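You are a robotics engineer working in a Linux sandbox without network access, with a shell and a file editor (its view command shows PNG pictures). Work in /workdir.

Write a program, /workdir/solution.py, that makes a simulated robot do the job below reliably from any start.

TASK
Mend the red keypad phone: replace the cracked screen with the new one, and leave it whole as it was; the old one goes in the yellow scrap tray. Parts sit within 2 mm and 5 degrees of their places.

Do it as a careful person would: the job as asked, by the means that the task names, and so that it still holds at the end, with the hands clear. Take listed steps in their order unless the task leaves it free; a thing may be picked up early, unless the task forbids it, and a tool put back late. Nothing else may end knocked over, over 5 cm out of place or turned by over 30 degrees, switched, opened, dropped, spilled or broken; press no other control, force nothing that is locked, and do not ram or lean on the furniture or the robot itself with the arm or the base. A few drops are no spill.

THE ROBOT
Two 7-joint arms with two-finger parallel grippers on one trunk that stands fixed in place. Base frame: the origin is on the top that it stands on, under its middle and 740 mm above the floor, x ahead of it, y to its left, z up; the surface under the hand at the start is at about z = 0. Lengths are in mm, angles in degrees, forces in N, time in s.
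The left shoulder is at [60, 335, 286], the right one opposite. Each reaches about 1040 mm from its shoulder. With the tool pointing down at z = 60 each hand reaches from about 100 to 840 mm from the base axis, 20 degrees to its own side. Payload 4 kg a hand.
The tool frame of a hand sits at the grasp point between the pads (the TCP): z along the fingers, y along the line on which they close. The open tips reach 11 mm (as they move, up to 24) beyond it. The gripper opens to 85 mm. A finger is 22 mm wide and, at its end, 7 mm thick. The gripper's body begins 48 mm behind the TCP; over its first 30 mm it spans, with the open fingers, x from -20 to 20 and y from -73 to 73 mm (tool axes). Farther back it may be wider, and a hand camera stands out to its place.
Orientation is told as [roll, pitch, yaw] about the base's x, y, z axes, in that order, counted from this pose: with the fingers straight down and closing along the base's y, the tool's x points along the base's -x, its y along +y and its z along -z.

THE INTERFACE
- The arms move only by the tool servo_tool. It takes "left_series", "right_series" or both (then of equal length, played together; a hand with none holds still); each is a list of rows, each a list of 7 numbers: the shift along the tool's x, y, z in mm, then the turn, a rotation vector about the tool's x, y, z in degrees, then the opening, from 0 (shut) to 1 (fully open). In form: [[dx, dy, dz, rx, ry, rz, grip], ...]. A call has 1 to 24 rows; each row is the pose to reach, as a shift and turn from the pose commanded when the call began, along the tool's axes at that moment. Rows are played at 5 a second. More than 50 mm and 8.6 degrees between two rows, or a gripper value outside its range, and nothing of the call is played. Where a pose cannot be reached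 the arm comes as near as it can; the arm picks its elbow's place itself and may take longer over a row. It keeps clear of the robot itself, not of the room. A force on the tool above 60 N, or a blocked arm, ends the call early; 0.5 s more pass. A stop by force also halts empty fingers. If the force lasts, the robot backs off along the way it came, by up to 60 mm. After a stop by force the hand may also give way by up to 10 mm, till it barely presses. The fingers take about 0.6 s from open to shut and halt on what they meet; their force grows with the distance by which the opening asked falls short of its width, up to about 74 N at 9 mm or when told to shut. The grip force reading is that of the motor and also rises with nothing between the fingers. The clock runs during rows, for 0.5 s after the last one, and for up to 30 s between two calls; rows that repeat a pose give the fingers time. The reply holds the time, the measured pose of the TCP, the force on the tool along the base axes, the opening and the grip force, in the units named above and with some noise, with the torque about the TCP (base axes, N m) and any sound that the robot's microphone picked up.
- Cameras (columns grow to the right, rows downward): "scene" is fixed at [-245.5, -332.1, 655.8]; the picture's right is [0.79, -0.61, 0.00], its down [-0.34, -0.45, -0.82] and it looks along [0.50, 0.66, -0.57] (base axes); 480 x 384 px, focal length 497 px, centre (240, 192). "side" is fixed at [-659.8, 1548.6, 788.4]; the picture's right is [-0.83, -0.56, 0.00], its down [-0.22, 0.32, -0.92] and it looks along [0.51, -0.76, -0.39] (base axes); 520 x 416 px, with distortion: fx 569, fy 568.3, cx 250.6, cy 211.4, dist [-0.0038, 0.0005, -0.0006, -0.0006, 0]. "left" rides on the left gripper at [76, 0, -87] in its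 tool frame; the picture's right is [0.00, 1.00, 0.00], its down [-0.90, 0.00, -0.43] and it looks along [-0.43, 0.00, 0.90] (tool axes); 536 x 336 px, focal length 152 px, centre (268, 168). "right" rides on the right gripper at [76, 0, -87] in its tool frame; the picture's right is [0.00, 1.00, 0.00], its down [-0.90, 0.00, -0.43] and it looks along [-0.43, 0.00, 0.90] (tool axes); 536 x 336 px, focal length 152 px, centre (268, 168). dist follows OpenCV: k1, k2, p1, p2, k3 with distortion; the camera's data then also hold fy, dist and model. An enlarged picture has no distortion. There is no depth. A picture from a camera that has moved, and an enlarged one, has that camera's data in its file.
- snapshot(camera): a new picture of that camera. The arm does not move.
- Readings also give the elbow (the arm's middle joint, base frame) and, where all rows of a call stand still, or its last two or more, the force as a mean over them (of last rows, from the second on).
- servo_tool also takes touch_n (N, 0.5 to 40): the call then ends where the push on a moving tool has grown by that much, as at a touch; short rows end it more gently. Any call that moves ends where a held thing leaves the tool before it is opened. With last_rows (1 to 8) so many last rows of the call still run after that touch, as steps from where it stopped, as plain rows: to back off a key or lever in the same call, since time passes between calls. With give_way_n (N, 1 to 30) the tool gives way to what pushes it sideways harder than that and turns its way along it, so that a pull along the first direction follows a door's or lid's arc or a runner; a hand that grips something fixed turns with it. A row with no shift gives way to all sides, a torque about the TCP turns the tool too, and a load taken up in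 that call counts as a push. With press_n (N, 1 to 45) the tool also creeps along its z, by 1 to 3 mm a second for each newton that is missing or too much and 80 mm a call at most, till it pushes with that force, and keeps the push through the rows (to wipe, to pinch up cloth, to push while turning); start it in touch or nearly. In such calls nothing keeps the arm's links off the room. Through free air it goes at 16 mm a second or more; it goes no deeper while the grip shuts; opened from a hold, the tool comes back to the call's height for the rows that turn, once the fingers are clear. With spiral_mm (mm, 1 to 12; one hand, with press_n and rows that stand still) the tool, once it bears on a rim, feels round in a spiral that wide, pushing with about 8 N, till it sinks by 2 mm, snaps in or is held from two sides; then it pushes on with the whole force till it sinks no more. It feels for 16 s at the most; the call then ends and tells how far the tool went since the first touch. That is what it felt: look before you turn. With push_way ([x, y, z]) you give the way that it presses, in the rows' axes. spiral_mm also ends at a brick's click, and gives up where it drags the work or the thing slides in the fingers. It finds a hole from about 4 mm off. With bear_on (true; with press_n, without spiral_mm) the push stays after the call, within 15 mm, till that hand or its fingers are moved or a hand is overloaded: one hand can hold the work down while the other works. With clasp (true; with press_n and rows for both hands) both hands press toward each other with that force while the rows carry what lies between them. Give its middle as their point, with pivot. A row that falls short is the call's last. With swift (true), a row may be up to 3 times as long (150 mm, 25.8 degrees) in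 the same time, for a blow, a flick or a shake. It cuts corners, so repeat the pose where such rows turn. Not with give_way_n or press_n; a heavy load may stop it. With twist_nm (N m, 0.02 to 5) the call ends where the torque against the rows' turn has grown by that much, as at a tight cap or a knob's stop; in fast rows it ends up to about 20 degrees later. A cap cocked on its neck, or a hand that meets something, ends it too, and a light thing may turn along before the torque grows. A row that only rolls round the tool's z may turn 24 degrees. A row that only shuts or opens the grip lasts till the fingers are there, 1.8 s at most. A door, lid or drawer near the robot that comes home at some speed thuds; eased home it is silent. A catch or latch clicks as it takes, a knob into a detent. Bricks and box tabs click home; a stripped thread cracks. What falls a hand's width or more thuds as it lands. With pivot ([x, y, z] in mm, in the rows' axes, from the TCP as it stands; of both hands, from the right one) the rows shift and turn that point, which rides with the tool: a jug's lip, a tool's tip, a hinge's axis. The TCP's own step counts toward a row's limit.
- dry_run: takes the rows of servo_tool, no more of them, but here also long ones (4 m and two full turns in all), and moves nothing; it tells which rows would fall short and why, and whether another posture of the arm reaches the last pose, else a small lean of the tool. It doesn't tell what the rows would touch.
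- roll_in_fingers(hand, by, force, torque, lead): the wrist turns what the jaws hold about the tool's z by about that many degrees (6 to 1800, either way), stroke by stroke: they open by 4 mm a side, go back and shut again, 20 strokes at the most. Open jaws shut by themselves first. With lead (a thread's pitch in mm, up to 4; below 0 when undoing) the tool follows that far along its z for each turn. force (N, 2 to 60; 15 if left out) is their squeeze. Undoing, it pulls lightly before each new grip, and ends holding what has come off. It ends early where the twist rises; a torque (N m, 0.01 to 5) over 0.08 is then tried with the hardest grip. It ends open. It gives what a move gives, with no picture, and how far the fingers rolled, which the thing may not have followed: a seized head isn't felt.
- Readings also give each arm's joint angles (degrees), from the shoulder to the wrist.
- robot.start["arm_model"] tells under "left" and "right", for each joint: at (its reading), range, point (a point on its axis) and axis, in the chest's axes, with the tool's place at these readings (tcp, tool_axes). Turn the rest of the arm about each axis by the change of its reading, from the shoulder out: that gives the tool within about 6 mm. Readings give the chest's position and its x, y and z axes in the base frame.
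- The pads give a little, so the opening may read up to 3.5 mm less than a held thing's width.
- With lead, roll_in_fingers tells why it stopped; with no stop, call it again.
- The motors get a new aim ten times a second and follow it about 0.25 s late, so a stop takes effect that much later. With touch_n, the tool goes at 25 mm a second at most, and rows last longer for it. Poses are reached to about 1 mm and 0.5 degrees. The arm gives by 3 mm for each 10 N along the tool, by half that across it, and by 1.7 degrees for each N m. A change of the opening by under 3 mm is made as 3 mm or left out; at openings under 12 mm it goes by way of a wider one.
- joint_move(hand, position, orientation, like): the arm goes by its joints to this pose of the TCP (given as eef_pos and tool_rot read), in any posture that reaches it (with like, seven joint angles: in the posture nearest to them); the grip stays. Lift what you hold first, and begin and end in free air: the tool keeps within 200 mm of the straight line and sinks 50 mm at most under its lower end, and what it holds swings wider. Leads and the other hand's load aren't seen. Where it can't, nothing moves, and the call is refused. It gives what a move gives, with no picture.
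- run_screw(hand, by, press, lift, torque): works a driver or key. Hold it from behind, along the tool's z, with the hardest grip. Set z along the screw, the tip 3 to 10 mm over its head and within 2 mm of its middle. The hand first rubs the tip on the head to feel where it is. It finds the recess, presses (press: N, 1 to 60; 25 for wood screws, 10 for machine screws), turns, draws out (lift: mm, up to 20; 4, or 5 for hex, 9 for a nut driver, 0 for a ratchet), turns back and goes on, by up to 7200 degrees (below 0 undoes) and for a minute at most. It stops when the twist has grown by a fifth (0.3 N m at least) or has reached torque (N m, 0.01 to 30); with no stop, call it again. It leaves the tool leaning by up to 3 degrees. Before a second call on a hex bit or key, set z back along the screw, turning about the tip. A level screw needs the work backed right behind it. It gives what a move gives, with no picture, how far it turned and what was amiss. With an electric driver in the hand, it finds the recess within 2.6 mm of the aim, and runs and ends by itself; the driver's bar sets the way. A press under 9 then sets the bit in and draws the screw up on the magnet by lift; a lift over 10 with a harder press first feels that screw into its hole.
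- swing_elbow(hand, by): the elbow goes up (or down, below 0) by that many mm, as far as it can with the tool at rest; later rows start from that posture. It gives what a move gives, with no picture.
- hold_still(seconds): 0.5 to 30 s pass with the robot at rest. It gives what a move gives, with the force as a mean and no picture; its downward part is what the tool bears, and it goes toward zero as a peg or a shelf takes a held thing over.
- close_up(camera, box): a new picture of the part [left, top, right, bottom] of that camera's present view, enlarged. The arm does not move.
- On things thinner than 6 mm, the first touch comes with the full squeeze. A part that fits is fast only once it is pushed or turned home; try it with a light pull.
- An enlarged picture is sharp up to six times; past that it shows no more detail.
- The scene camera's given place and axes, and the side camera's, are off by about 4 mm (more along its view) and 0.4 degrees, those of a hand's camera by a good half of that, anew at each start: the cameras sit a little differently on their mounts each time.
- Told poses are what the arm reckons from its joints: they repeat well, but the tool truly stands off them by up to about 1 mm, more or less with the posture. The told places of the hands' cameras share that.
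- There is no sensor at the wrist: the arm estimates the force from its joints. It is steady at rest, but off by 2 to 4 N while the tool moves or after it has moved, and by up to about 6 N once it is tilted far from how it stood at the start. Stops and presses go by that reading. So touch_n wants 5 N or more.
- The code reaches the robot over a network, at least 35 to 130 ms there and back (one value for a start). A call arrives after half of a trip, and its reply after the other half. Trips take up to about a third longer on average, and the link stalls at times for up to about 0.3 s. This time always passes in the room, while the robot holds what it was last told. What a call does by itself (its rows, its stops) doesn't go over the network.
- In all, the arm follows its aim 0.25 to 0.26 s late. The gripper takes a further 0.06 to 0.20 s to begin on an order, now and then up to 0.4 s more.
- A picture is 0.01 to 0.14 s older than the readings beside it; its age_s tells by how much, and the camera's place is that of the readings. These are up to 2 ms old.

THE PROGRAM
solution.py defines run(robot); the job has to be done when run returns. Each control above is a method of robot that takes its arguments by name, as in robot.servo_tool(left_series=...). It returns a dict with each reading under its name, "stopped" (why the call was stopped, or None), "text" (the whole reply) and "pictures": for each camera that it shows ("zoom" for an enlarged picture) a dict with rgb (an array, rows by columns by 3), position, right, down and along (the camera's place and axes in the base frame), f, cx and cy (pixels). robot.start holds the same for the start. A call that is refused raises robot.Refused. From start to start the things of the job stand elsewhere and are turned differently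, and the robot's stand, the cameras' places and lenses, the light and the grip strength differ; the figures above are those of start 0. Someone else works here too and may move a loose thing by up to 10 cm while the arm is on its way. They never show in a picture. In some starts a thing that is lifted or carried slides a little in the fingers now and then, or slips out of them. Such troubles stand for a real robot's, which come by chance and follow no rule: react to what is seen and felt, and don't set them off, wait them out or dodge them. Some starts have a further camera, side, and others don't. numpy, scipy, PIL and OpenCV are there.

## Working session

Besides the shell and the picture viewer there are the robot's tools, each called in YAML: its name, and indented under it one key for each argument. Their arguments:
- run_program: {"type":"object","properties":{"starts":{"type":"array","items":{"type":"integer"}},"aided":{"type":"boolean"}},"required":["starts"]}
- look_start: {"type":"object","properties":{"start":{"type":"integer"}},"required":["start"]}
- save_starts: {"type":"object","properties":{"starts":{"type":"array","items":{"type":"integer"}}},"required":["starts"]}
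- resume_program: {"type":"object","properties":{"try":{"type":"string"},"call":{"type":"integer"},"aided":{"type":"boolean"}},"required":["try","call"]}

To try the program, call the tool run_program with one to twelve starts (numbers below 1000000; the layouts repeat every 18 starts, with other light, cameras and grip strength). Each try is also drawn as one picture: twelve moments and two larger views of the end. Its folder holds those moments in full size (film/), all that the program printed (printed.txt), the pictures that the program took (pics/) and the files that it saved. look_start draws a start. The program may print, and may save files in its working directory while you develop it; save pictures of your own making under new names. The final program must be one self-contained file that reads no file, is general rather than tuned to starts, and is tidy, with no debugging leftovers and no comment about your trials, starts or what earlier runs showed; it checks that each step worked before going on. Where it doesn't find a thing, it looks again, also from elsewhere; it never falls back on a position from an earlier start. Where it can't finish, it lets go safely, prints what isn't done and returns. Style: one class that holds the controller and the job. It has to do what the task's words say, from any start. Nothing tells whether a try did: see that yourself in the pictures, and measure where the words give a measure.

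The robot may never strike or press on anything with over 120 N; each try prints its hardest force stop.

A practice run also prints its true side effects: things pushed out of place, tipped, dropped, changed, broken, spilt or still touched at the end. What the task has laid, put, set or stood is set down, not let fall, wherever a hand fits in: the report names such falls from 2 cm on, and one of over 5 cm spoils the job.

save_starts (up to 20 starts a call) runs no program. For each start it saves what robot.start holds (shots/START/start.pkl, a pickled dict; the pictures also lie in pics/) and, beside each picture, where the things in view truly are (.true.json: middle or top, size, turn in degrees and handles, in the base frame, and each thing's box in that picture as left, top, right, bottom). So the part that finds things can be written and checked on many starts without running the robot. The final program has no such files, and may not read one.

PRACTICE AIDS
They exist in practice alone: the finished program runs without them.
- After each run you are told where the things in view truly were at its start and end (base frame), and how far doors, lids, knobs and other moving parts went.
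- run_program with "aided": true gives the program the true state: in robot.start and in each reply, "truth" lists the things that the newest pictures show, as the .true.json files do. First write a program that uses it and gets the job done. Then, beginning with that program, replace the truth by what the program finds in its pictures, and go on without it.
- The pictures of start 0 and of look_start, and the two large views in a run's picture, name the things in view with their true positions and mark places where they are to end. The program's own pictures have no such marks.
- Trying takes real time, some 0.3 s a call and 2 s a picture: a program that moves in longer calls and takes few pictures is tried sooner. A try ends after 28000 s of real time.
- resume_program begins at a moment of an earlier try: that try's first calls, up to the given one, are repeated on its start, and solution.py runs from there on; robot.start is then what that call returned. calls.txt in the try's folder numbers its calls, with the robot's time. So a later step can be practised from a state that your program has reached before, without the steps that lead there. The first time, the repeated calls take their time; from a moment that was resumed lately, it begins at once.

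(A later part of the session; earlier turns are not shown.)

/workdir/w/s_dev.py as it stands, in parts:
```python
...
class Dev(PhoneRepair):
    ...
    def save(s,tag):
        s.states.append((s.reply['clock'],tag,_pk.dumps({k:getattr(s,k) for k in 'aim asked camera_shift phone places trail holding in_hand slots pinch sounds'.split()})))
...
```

run_program:
  starts: [3000,3001,3002,3003,3004,3005,3006,3007,3008,3009,3010,3011]
  aided: false

```text
start 3000: the program ran to its end; ended at 410 s after 324 calls; force stops 0; side effects: none; picture: runs/072_start3000/film.png
truly, at the start (base frame, mm): new screen middle [212.0, 149.0, 13.0], turned -101.0 degrees; red faceplate middle [175.0, 340.0, 19.0], turned -90.0 degrees; inner frame middle [175.0, 340.0, 24.0], turned -90.0 degrees; red battery cover middle [175.0, 340.0, 24.0], turned -90.0 degrees; yellow scrap tray top [80.0, 155.0, 4.0], turned -90.0 degrees; screen rest middle [207.0, 150.0, 6.0], turned -101.0 degrees; keypad phone leaflet middle [434.0, 349.0, 133.0], turned -84.0 degrees; yellow scrap tray middle [80.0, 155.0, 13.0], turned -90.0 degrees; ribbed rest middle [155.0, 540.0, 6.0], turned -90.0 degrees
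truly, at the end (base frame, mm): new screen middle [175.0, 366.0, 18.0], turned -90.0 degrees; red faceplate middle [175.0, 340.0, 19.0], turned -90.0 degrees; inner frame middle [175.0, 340.0, 24.0], turned -90.0 degrees; red battery cover middle [175.0, 340.0, 24.0], turned -90.0 degrees; cracked screen middle [77.0, 156.0, 6.0], turned -55.0 degrees; yellow scrap tray top [80.0, 155.0, 4.0], turned -90.0 degrees; screen rest middle [207.0, 150.0, 6.0], turned -101.0 degrees; ribbed rest middle [155.0, 540.0, 6.0], turned -90.0 degrees; yellow scrap tray middle [80.0, 155.0, 13.0], turned -90.0 degrees; keypad phone leaflet middle [434.0, 349.0, 133.0], turned -84.0 degrees
Done: the phone is whole with its new screen, and the cracked one is in the scrap tray.

start 3001: the program ran to its end; ended at 414 s after 319 calls; force stops 0; side effects: none; picture: runs/072_start3001/film.png
truly, at the start (base frame, mm): new screen middle [298.0, 236.0, 13.0], turned -61.0 degrees; red faceplate middle [175.0, 340.0, 19.0], turned -90.0 degrees; inner frame middle [175.0, 340.0, 24.0], turned -90.0 degrees; red battery cover middle [175.0, 340.0, 24.0], turned -90.0 degrees; yellow scrap tray top [80.0, 155.0, 4.0], turned -90.0 degrees; keypad phone leaflet middle [495.0, 235.0, 133.0], turned -87.0 degrees; ribbed rest middle [155.0, 540.0, 6.0], turned -90.0 degrees; screen rest middle [293.0, 234.0, 6.0], turned -61.0 degrees
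truly, at the end (base frame, mm): new screen middle [175.0, 366.0, 18.0], turned -90.0 degrees; red faceplate middle [175.0, 340.0, 19.0], turned -90.0 degrees; inner frame middle [175.0, 340.0, 24.0], turned -90.0 degrees; red battery cover middle [175.0, 340.0, 24.0], turned -90.0 degrees; cracked screen middle [78.0, 158.0, 6.0], turned -55.0 degrees; yellow scrap tray top [80.0, 155.0, 4.0], turned -90.0 degrees; ribbed rest middle [155.0, 540.0, 6.0], turned -90.0 degrees; screen rest middle [293.0, 234.0, 6.0], turned -61.0 degrees; yellow scrap tray middle [80.0, 155.0, 13.0], turned -90.0 degrees; keypad phone leaflet middle [495.0, 235.0, 133.0], turned -87.0 degrees
Done: the phone is whole with its new screen, and the cracked one is in the scrap tray.

start 3002: the program ran to its end; ended at 436 s after 343 calls; force stops 0; side effects: none; picture: runs/072_start3002/film.png
truly, at the start (base frame, mm): new screen middle [256.0, 141.0, 13.0], turned -83.0 degrees; red faceplate middle [175.0, 340.0, 19.0], turned -90.0 degrees; inner frame middle [175.0, 340.0, 24.0], turned -90.0 degrees; red battery cover middle [175.0, 340.0, 24.0], turned -90.0 degrees; yellow scrap tray top [80.0, 155.0, 4.0], turned -90.0 degrees; keypad phone leaflet middle [448.0, 399.0, 133.0], turned -82.0 degrees; screen rest middle [251.0, 140.0, 6.0], turned -83.0 degrees; ribbed rest middle [155.0, 540.0, 6.0], turned -90.0 degrees
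truly, at the end (base frame, mm): new screen middle [175.0, 366.0, 18.0], turned -90.0 degrees; red faceplate middle [175.0, 340.0, 19.0], turned -90.0 degrees; inner frame middle [175.0, 340.0, 24.0], turned -89.0 degrees; red battery cover middle [175.0, 340.0, 24.0], turned -90.0 degrees; cracked screen middle [76.0, 157.0, 6.0], turned -55.0 degrees; yellow scrap tray top [80.0, 155.0, 4.0], turned -90.0 degrees; screen rest middle [251.0, 140.0, 6.0], turned -83.0 degrees; ribbed rest middle [155.0, 540.0, 6.0], turned -90.0 degrees; yellow scrap tray middle [80.0, 155.0, 13.0], turned -90.0 degrees; keypad phone leaflet middle [448.0, 399.0, 133.0], turned -82.0 degrees
Done: the phone is whole with its new screen, and the cracked one is in the scrap tray.

start 3003: the program ran to its end; ended at 390 s after 303 calls; force stops 0; side effects: none; picture: runs/072_start3003/film.png
truly, at the start (base frame, mm): new screen middle [215.0, 205.0, 13.0], turned -92.0 degrees; red faceplate middle [175.0, 340.0, 19.0], turned -90.0 degrees; inner frame middle [175.0, 340.0, 24.0], turned -90.0 degrees; red battery cover middle [175.0, 340.0, 24.0], turned -90.0 degrees; yellow scrap tray top [80.0, 155.0, 4.0], turned -90.0 degrees; keypad phone leaflet middle [463.0, 235.0, 133.0], turned -84.0 degrees; ribbed rest middle [155.0, 540.0, 6.0], turned -90.0 degrees; screen rest middle [210.0, 205.0, 6.0], turned -92.0 degrees
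truly, at the end (base frame, mm): new screen middle [175.0, 366.0, 18.0], turned -90.0 degrees; red faceplate middle [175.0, 340.0, 19.0], turned -90.0 degrees; inner frame middle [175.0, 340.0, 24.0], turned -90.0 degrees; red battery cover middle [175.0, 340.0, 24.0], turned -90.0 degrees; cracked screen middle [77.0, 158.0, 6.0], turned -55.0 degrees; yellow scrap tray top [80.0, 155.0, 4.0], turned -90.0 degrees; ribbed rest middle [155.0, 540.0, 6.0], turned -90.0 degrees; screen rest middle [210.0, 205.0, 6.0], turned -92.0 degrees; yellow scrap tray middle [80.0, 155.0, 13.0], turned -90.0 degrees; keypad phone leaflet middle [463.0, 235.0, 133.0], turned -84.0 degrees
Done: the phone is whole with its new screen, and the cracked one is in the scrap tray.

start 3004: the program ran to its end; ended at 427 s after 328 calls; force stops 0; side effects: none; picture: runs/072_start3004/film.png
truly, at the start (base frame, mm): new screen middle [232.0, 142.0, 13.0], turned -96.0 degrees; red faceplate middle [175.0, 340.0, 19.0], turned -90.0 degrees; inner frame middle [175.0, 340.0, 24.0], turned -90.0 degrees; red battery cover middle [175.0, 340.0, 24.0], turned -90.0 degrees; yellow scrap tray top [80.0, 155.0, 4.0], turned -90.0 degrees; keypad phone leaflet middle [469.0, 278.0, 133.0], turned -97.0 degrees; screen rest middle [227.0, 143.0, 6.0], turned -96.0 degrees; yellow scrap tray middle [80.0, 155.0, 13.0], turned -90.0 degrees; ribbed rest middle [155.0, 540.0, 6.0], turned -90.0 degrees
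truly, at the end (base frame, mm): new screen middle [175.0, 366.0, 18.0], turned -90.0 degrees; red faceplate middle [175.0, 340.0, 19.0], turned -90.0 degrees; inner frame middle [175.0, 340.0, 24.0], turned -90.0 degrees; red battery cover middle [175.0, 340.0, 24.0], turned -90.0 degrees; cracked screen middle [76.0, 158.0, 6.0], turned -55.0 degrees; yellow scrap tray top [80.0, 155.0, 4.0], turned -90.0 degrees; screen rest middle [227.0, 143.0, 6.0], turned -96.0 degrees; ribbed rest middle [155.0, 540.0, 6.0], turned -90.0 degrees; yellow scrap tray middle [80.0, 155.0, 13.0], turned -90.0 degrees; keypad phone leaflet middle [469.0, 278.0, 133.0], turned -97.0 degrees
Done: the phone is whole with its new screen, and the cracked one is in the scrap tray.

start 3005: the program ran to its end; ended at 433 s after 340 calls; force stops 0; side effects: none; picture: runs/072_start3005/film.png
truly, at the start (base frame, mm): new screen middle [266.0, 262.0, 13.0], turned -91.0 degrees; red faceplate middle [175.0, 340.0, 19.0], turned -90.0 degrees; inner frame middle [175.0, 340.0, 24.0], turned -90.0 degrees; red battery cover middle [175.0, 340.0, 24.0], turned -90.0 degrees; yellow scrap tray top [80.0, 155.0, 4.0], turned -90.0 degrees; keypad phone leaflet middle [423.0, 312.0, 133.0], turned -92.0 degrees; screen rest middle [261.0, 262.0, 6.0], turned -91.0 degrees; ribbed rest middle [155.0, 540.0, 6.0], turned -90.0 degrees; yellow scrap tray middle [80.0, 155.0, 13.0], turned -90.0 degrees
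truly, at the end (base frame, mm): new screen middle [175.0, 366.0, 18.0], turned -90.0 degrees; red faceplate middle [175.0, 340.0, 19.0], turned -90.0 degrees; inner frame middle [175.0, 340.0, 24.0], turned -90.0 degrees; red battery cover middle [175.0, 340.0, 24.0], turned -90.0 degrees; cracked screen middle [75.0, 157.0, 6.0], turned -55.0 degrees; yellow scrap tray top [80.0, 155.0, 4.0], turned -90.0 degrees; ribbed rest middle [155.0, 540.0, 6.0], turned -90.0 degrees; screen rest middle [261.0, 262.0, 6.0], turned -91.0 degrees; yellow scrap tray middle [80.0, 155.0, 13.0], turned -90.0 degrees; keypad phone leaflet middle [423.0, 312.0, 133.0], turned -92.0 degrees
The board slipped out of the fingers.
Done: the phone is whole with its new screen, and the cracked one is in the scrap tray.

start 3006: the program ran to its end; ended at 408 s after 309 calls; force stops 0; side effects: none; picture: runs/072_start3006/film.png
truly, at the start (base frame, mm): new screen middle [214.0, 168.0, 13.0], turned -98.0 degrees; red faceplate middle [175.0, 340.0, 19.0], turned -90.0 degrees; inner frame middle [175.0, 340.0, 24.0], turned -90.0 degrees; red battery cover middle [175.0, 340.0, 24.0], turned -90.0 degrees; yellow scrap tray top [80.0, 155.0, 4.0], turned -90.0 degrees; keypad phone leaflet middle [441.0, 221.0, 133.0], turned -83.0 degrees; screen rest middle [209.0, 169.0, 6.0], turned -98.0 degrees; yellow scrap tray middle [80.0, 155.0, 13.0], turned -90.0 degrees; ribbed rest middle [155.0, 540.0, 6.0], turned -90.0 degrees
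truly, at the end (base frame, mm): new screen middle [175.0, 366.0, 18.0], turned -90.0 degrees; red faceplate middle [175.0, 340.0, 19.0], turned -90.0 degrees; inner frame middle [175.0, 340.0, 24.0], turned -90.0 degrees; red battery cover middle [175.0, 340.0, 24.0], turned -90.0 degrees; cracked screen middle [76.0, 158.0, 6.0], turned -55.0 degrees; yellow scrap tray top [80.0, 155.0, 4.0], turned -90.0 degrees; screen rest middle [209.0, 169.0, 6.0], turned -98.0 degrees; ribbed rest middle [155.0, 540.0, 6.0], turned -90.0 degrees; keypad phone leaflet middle [441.0, 221.0, 133.0], turned -83.0 degrees; yellow scrap tray middle [80.0, 155.0, 13.0], turned -90.0 degrees
Done: the phone is whole with its new screen, and the cracked one is in the scrap tray.

start 3007: the program ran to its end; ended at 378 s after 295 calls; force stops 0; side effects: none; picture: runs/072_start3007/film.png
truly, at the start (base frame, mm): new screen middle [310.0, 284.0, 13.0], turned -96.0 degrees; red faceplate middle [175.0, 340.0, 19.0], turned -90.0 degrees; inner frame middle [175.0, 340.0, 24.0], turned -90.0 degrees; red battery cover middle [175.0, 340.0, 24.0], turned -90.0 degrees; yellow scrap tray top [80.0, 155.0, 4.0], turned -90.0 degrees; keypad phone leaflet middle [486.0, 246.0, 133.0], turned -83.0 degrees; screen rest middle [305.0, 284.0, 6.0], turned -96.0 degrees; ribbed rest middle [155.0, 540.0, 6.0], turned -90.0 degrees
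truly, at the end (base frame, mm): new screen middle [175.0, 366.0, 18.0], turned -90.0 degrees; red faceplate middle [175.0, 340.0, 19.0], turned -90.0 degrees; inner frame middle [175.0, 340.0, 24.0], turned -90.0 degrees; red battery cover middle [175.0, 340.0, 24.0], turned -90.0 degrees; cracked screen middle [75.0, 158.0, 6.0], turned -55.0 degrees; yellow scrap tray top [80.0, 155.0, 4.0], turned -90.0 degrees; ribbed rest middle [155.0, 540.0, 6.0], turned -90.0 degrees; yellow scrap tray middle [80.0, 155.0, 13.0], turned -90.0 degrees; screen rest middle [305.0, 284.0, 6.0], turned -96.0 degrees; keypad phone leaflet middle [486.0, 246.0, 133.0], turned -83.0 degrees
Done: the phone is whole with its new screen, and the cracked one is in the scrap tray.

start 3008: the program ran to its end; ended at 427 s after 342 calls; force stops 0; side effects: none; picture: runs/072_start3008/film.png
truly, at the start (base frame, mm): new screen middle [213.0, 168.0, 13.0], turned -90.0 degrees; red faceplate middle [175.0, 340.0, 19.0], turned -90.0 degrees; inner frame middle [175.0, 340.0, 24.0], turned -90.0 degrees; red battery cover middle [175.0, 340.0, 24.0], turned -90.0 degrees; yellow scrap tray top [80.0, 155.0, 4.0], turned -90.0 degrees; keypad phone leaflet middle [472.0, 265.0, 133.0], turned -95.0 degrees; screen rest middle [208.0, 168.0, 6.0], turned -90.0 degrees; ribbed rest middle [155.0, 540.0, 6.0], turned -90.0 degrees; yellow scrap tray middle [80.0, 155.0, 13.0], turned -90.0 degrees
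truly, at the end (base frame, mm): new screen middle [175.0, 366.0, 18.0], turned -90.0 degrees; red faceplate middle [175.0, 340.0, 19.0], turned -90.0 degrees; inner frame middle [175.0, 340.0, 24.0], turned -90.0 degrees; red battery cover middle [175.0, 340.0, 24.0], turned -90.0 degrees; cracked screen middle [76.0, 157.0, 6.0], turned -55.0 degrees; yellow scrap tray top [80.0, 156.0, 4.0], turned -90.0 degrees; screen rest middle [208.0, 168.0, 6.0], turned -90.0 degrees; ribbed rest middle [155.0, 540.0, 6.0], turned -90.0 degrees; yellow scrap tray middle [80.0, 156.0, 13.0], turned -90.0 degrees; keypad phone leaflet middle [472.0, 265.0, 133.0], turned -95.0 degrees
Done: the phone is whole with its new screen, and the cracked one is in the scrap tray.

start 3009: the program ran to its end; ended at 379 s after 305 calls; force stops 0; side effects: none; picture: runs/072_start3009/film.png
truly, at the start (base frame, mm): new screen middle [268.0, 199.0, 13.0], turned -69.0 degrees; red faceplate middle [175.0, 340.0, 19.0], turned -90.0 degrees; inner frame middle [175.0, 340.0, 24.0], turned -90.0 degrees; red battery cover middle [175.0, 340.0, 24.0], turned -90.0 degrees; yellow scrap tray top [80.0, 155.0, 4.0], turned -90.0 degrees; keypad phone leaflet middle [479.0, 214.0, 133.0], turned -93.0 degrees; screen rest middle [263.0, 197.0, 6.0], turned -69.0 degrees; yellow scrap tray middle [80.0, 155.0, 13.0], turned -90.0 degrees; ribbed rest middle [155.0, 540.0, 6.0], turned -90.0 degrees
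truly, at the end (base frame, mm): new screen middle [175.0, 366.0, 18.0], turned -90.0 degrees; red faceplate middle [175.0, 340.0, 19.0], turned -90.0 degrees; inner frame middle [175.0, 340.0, 24.0], turned -90.0 degrees; red battery cover middle [175.0, 340.0, 24.0], turned -90.0 degrees; cracked screen middle [76.0, 157.0, 6.0], turned -55.0 degrees; yellow scrap tray top [80.0, 155.0, 4.0], turned -90.0 degrees; screen rest middle [263.0, 197.0, 6.0], turned -69.0 degrees; ribbed rest middle [155.0, 540.0, 6.0], turned -90.0 degrees; yellow scrap tray middle [80.0, 155.0, 13.0], turned -90.0 degrees; keypad phone leaflet middle [479.0, 214.0, 133.0], turned -93.0 degrees
The plate slipped out of the fingers.
Done: the phone is whole with its new screen, and the cracked one is in the scrap tray.

start 3010: the program ran to its end; ended at 462 s after 347 calls; force stops 0; side effects: none; picture: runs/072_start3010/film.png
truly, at the start (base frame, mm): new screen middle [213.0, 136.0, 13.0], turned -84.0 degrees; red faceplate middle [175.0, 340.0, 19.0], turned -90.0 degrees; inner frame middle [175.0, 340.0, 24.0], turned -90.0 degrees; red battery cover middle [175.0, 340.0, 24.0], turned -90.0 degrees; yellow scrap tray top [80.0, 155.0, 4.0], turned -90.0 degrees; keypad phone leaflet middle [453.0, 222.0, 133.0], turned -90.0 degrees; screen rest middle [208.0, 135.0, 6.0], turned -84.0 degrees; ribbed rest middle [155.0, 540.0, 6.0], turned -90.0 degrees; yellow scrap tray middle [80.0, 155.0, 13.0], turned -90.0 degrees
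truly, at the end (base frame, mm): new screen middle [175.0, 366.0, 18.0], turned -90.0 degrees; inner frame middle [175.0, 340.0, 24.0], turned -90.0 degrees; red battery cover middle [175.0, 340.0, 24.0], turned -90.0 degrees; cracked screen middle [77.0, 157.0, 6.0], turned -55.0 degrees; yellow scrap tray top [80.0, 155.0, 4.0], turned -90.0 degrees; screen rest middle [208.0, 135.0, 6.0], turned -84.0 degrees; ribbed rest middle [155.0, 540.0, 6.0], turned -90.0 degrees; keypad phone leaflet middle [453.0, 222.0, 133.0], turned -90.0 degrees; yellow scrap tray middle [80.0, 155.0, 13.0], turned -90.0 degrees
The plate slipped out of the fingers.
The cracked screen slipped out of the fingers.
The cracked screen slipped out of the fingers.
Done: the phone is whole with its new screen, and the cracked one is in the scrap tray.

start 3011: the program ran to its end; ended at 425 s after 323 calls; force stops 0; side effects: none; picture: runs/072_start3011/film.png
truly, at the start (base frame, mm): new screen middle [267.0, 202.0, 13.0], turned -111.0 degrees; red faceplate middle [175.0, 340.0, 19.0], turned -90.0 degrees; inner frame middle [175.0, 340.0, 24.0], turned -90.0 degrees; red battery cover middle [175.0, 340.0, 24.0], turned -90.0 degrees; keypad phone leaflet middle [461.0, 362.0, 133.0], turned -100.0 degrees; screen rest middle [262.0, 204.0, 6.0], turned -111.0 degrees; ribbed rest middle [155.0, 540.0, 6.0], turned -90.0 degrees; yellow scrap tray middle [80.0, 155.0, 13.0], turned -90.0 degrees
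truly, at the end (base frame, mm): new screen middle [175.0, 366.0, 18.0], turned -90.0 degrees; inner frame middle [175.0, 340.0, 24.0], turned -90.0 degrees; red battery cover middle [175.0, 340.0, 24.0], turned -90.0 degrees; cracked screen middle [77.0, 158.0, 6.0], turned -55.0 degrees; yellow scrap tray top [80.0, 155.0, 4.0], turned -90.0 degrees; ribbed rest middle [155.0, 540.0, 6.0], turned -90.0 degrees; screen rest middle [262.0, 204.0, 6.0], turned -111.0 degrees; yellow scrap tray middle [80.0, 155.0, 13.0], turned -90.0 degrees; keypad phone leaflet middle [461.0, 362.0, 133.0], turned -100.0 degrees
Done: the phone is whole with its new screen, and the cracked one is in the scrap tray.
```

View /workdir/runs/072_start3010/film.png

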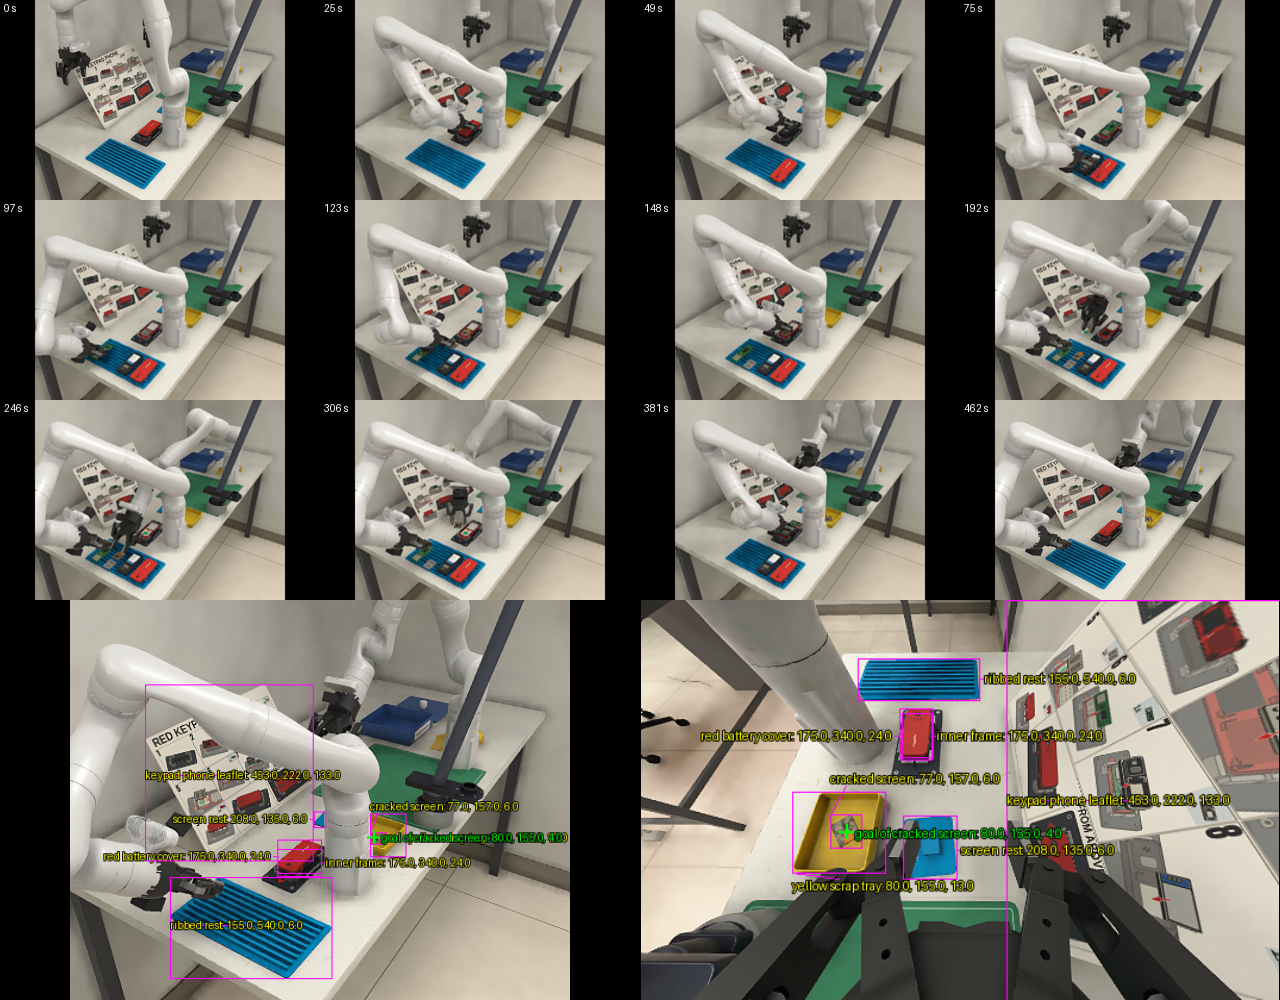

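View /workdir/runs/072_start3011/film.png

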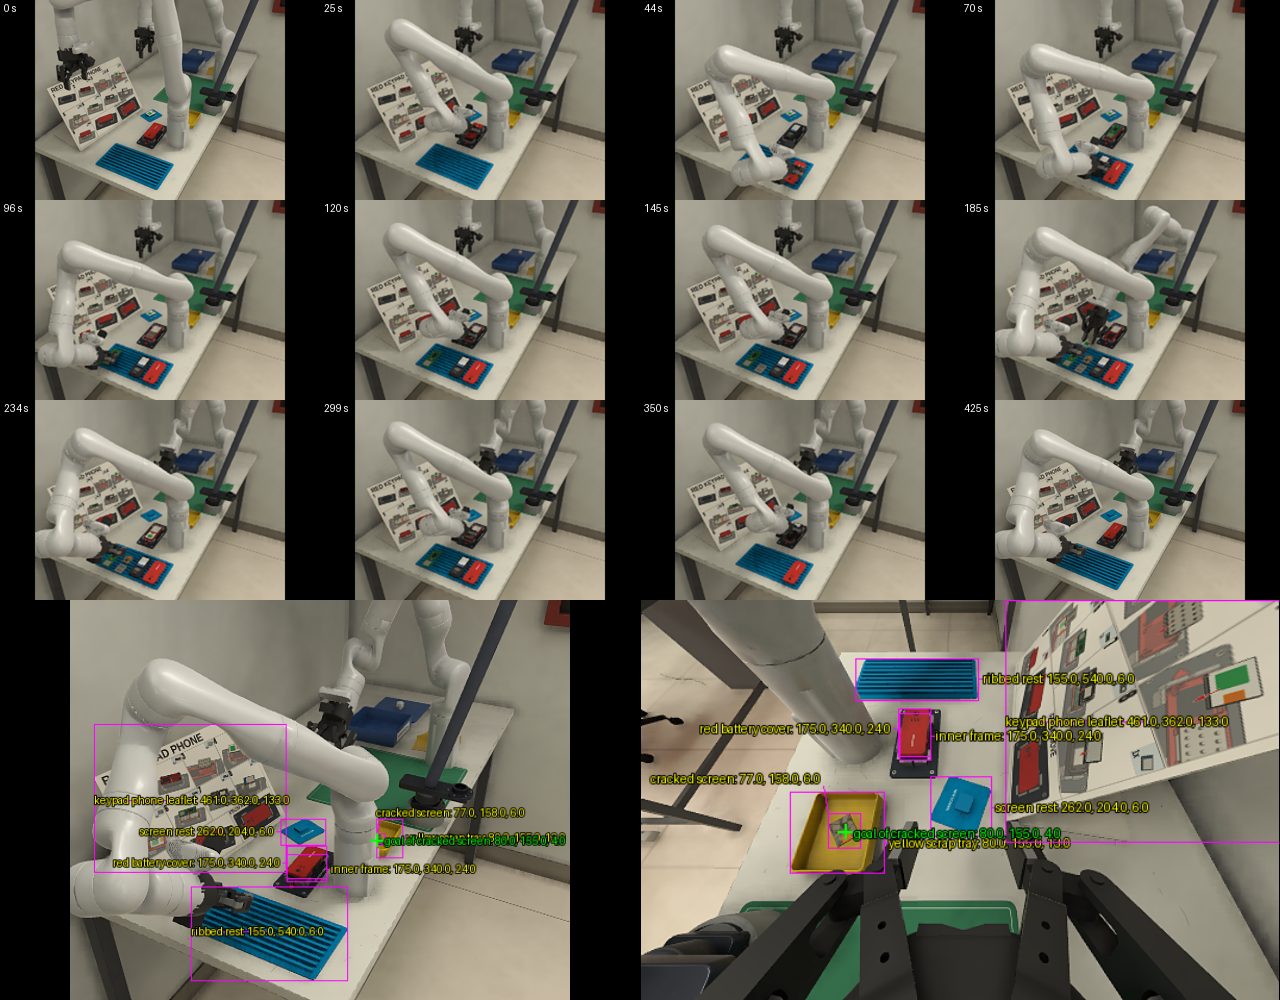

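```bash
cd /workdir && cmp solution.py runs/072_start3011/solution.py && echo same; python3 - <<'E'
from PIL import Image
import glob
rows=[]
for s in (3005,3009,3010,3011):
    fs=sorted(glob.glob(f'runs/072_start{s}/pics/*_zoom.png'))[-14:]
    rows.append([fs[i] for i in (1,4,7,10,13)])
W,H=400,251
im=Image.new('RGB',(W*5,H*4))
for r,row in enumerate(rows):
    for c,f in enumerate(row):
        im.paste(Image.open(f).convert('RGB').resize((W,H)),(c*W,r*H))
im.save('w/last_check.png')
E
```

```text
same
```

View /workdir/w/last_check.png

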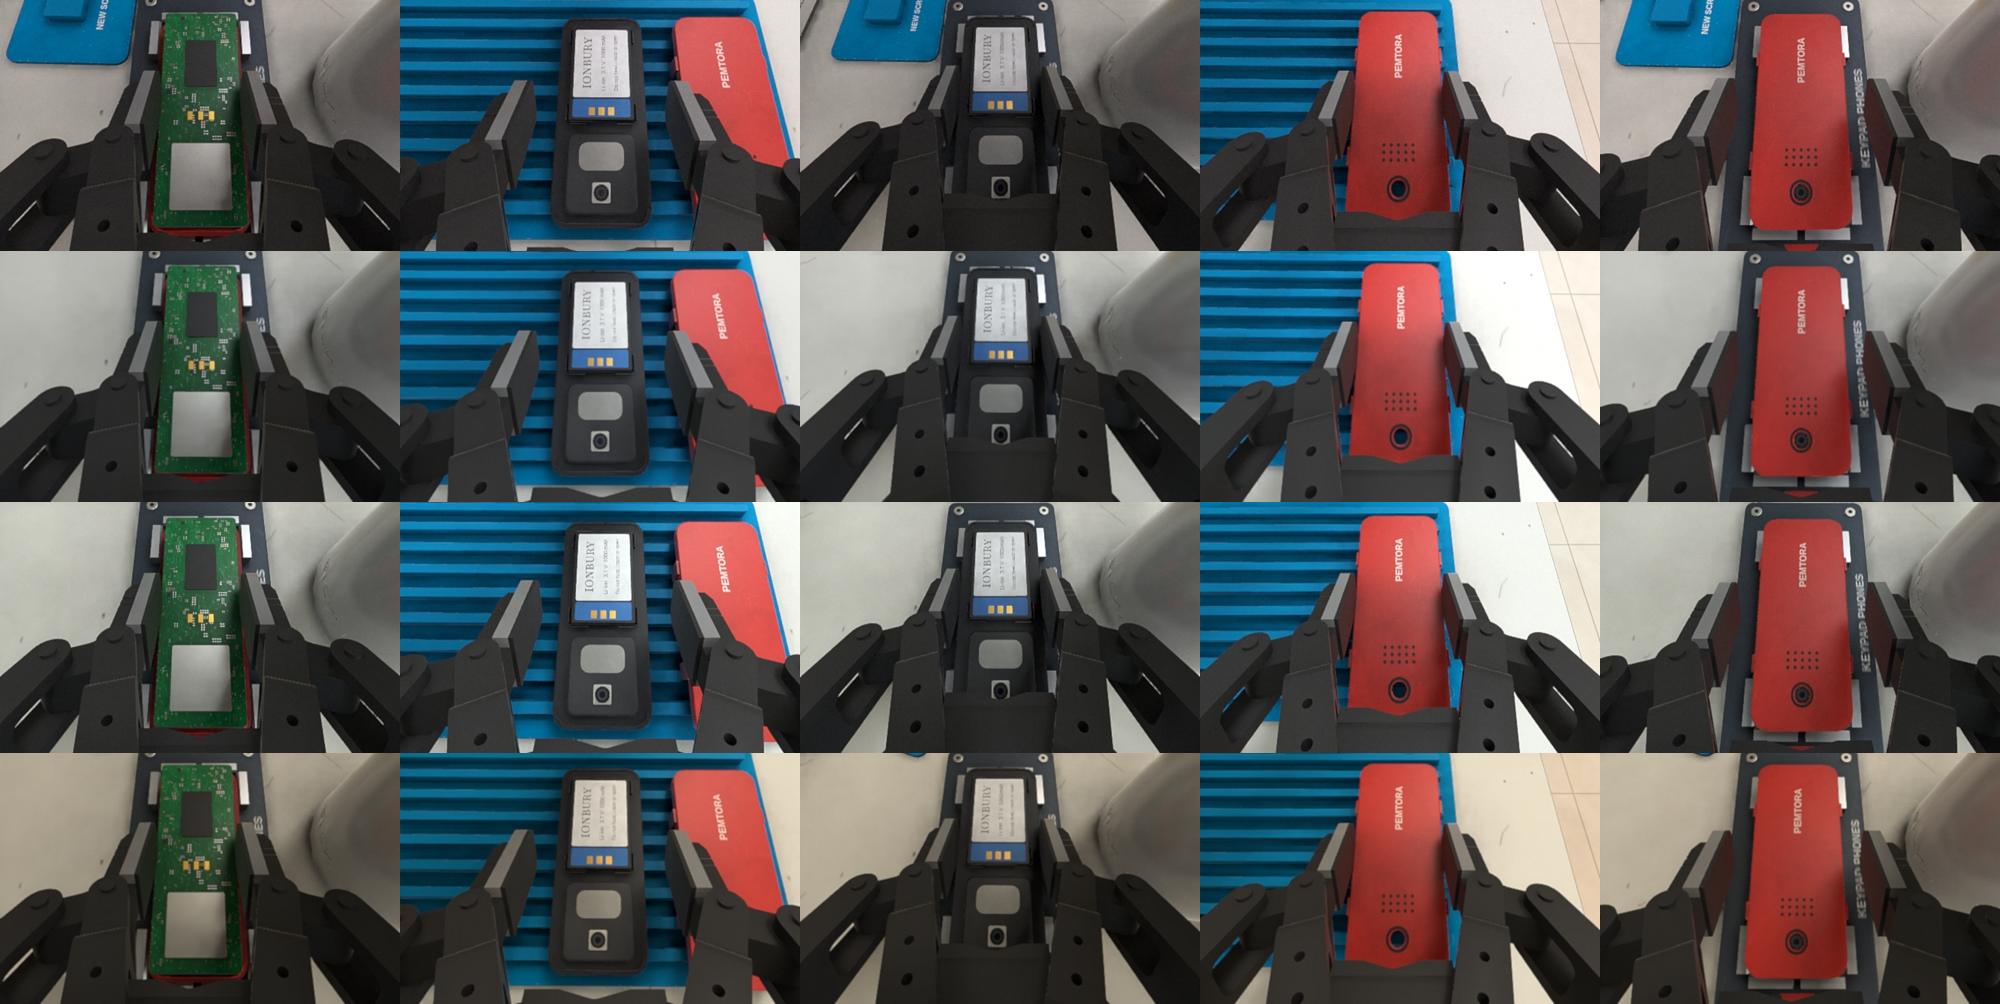

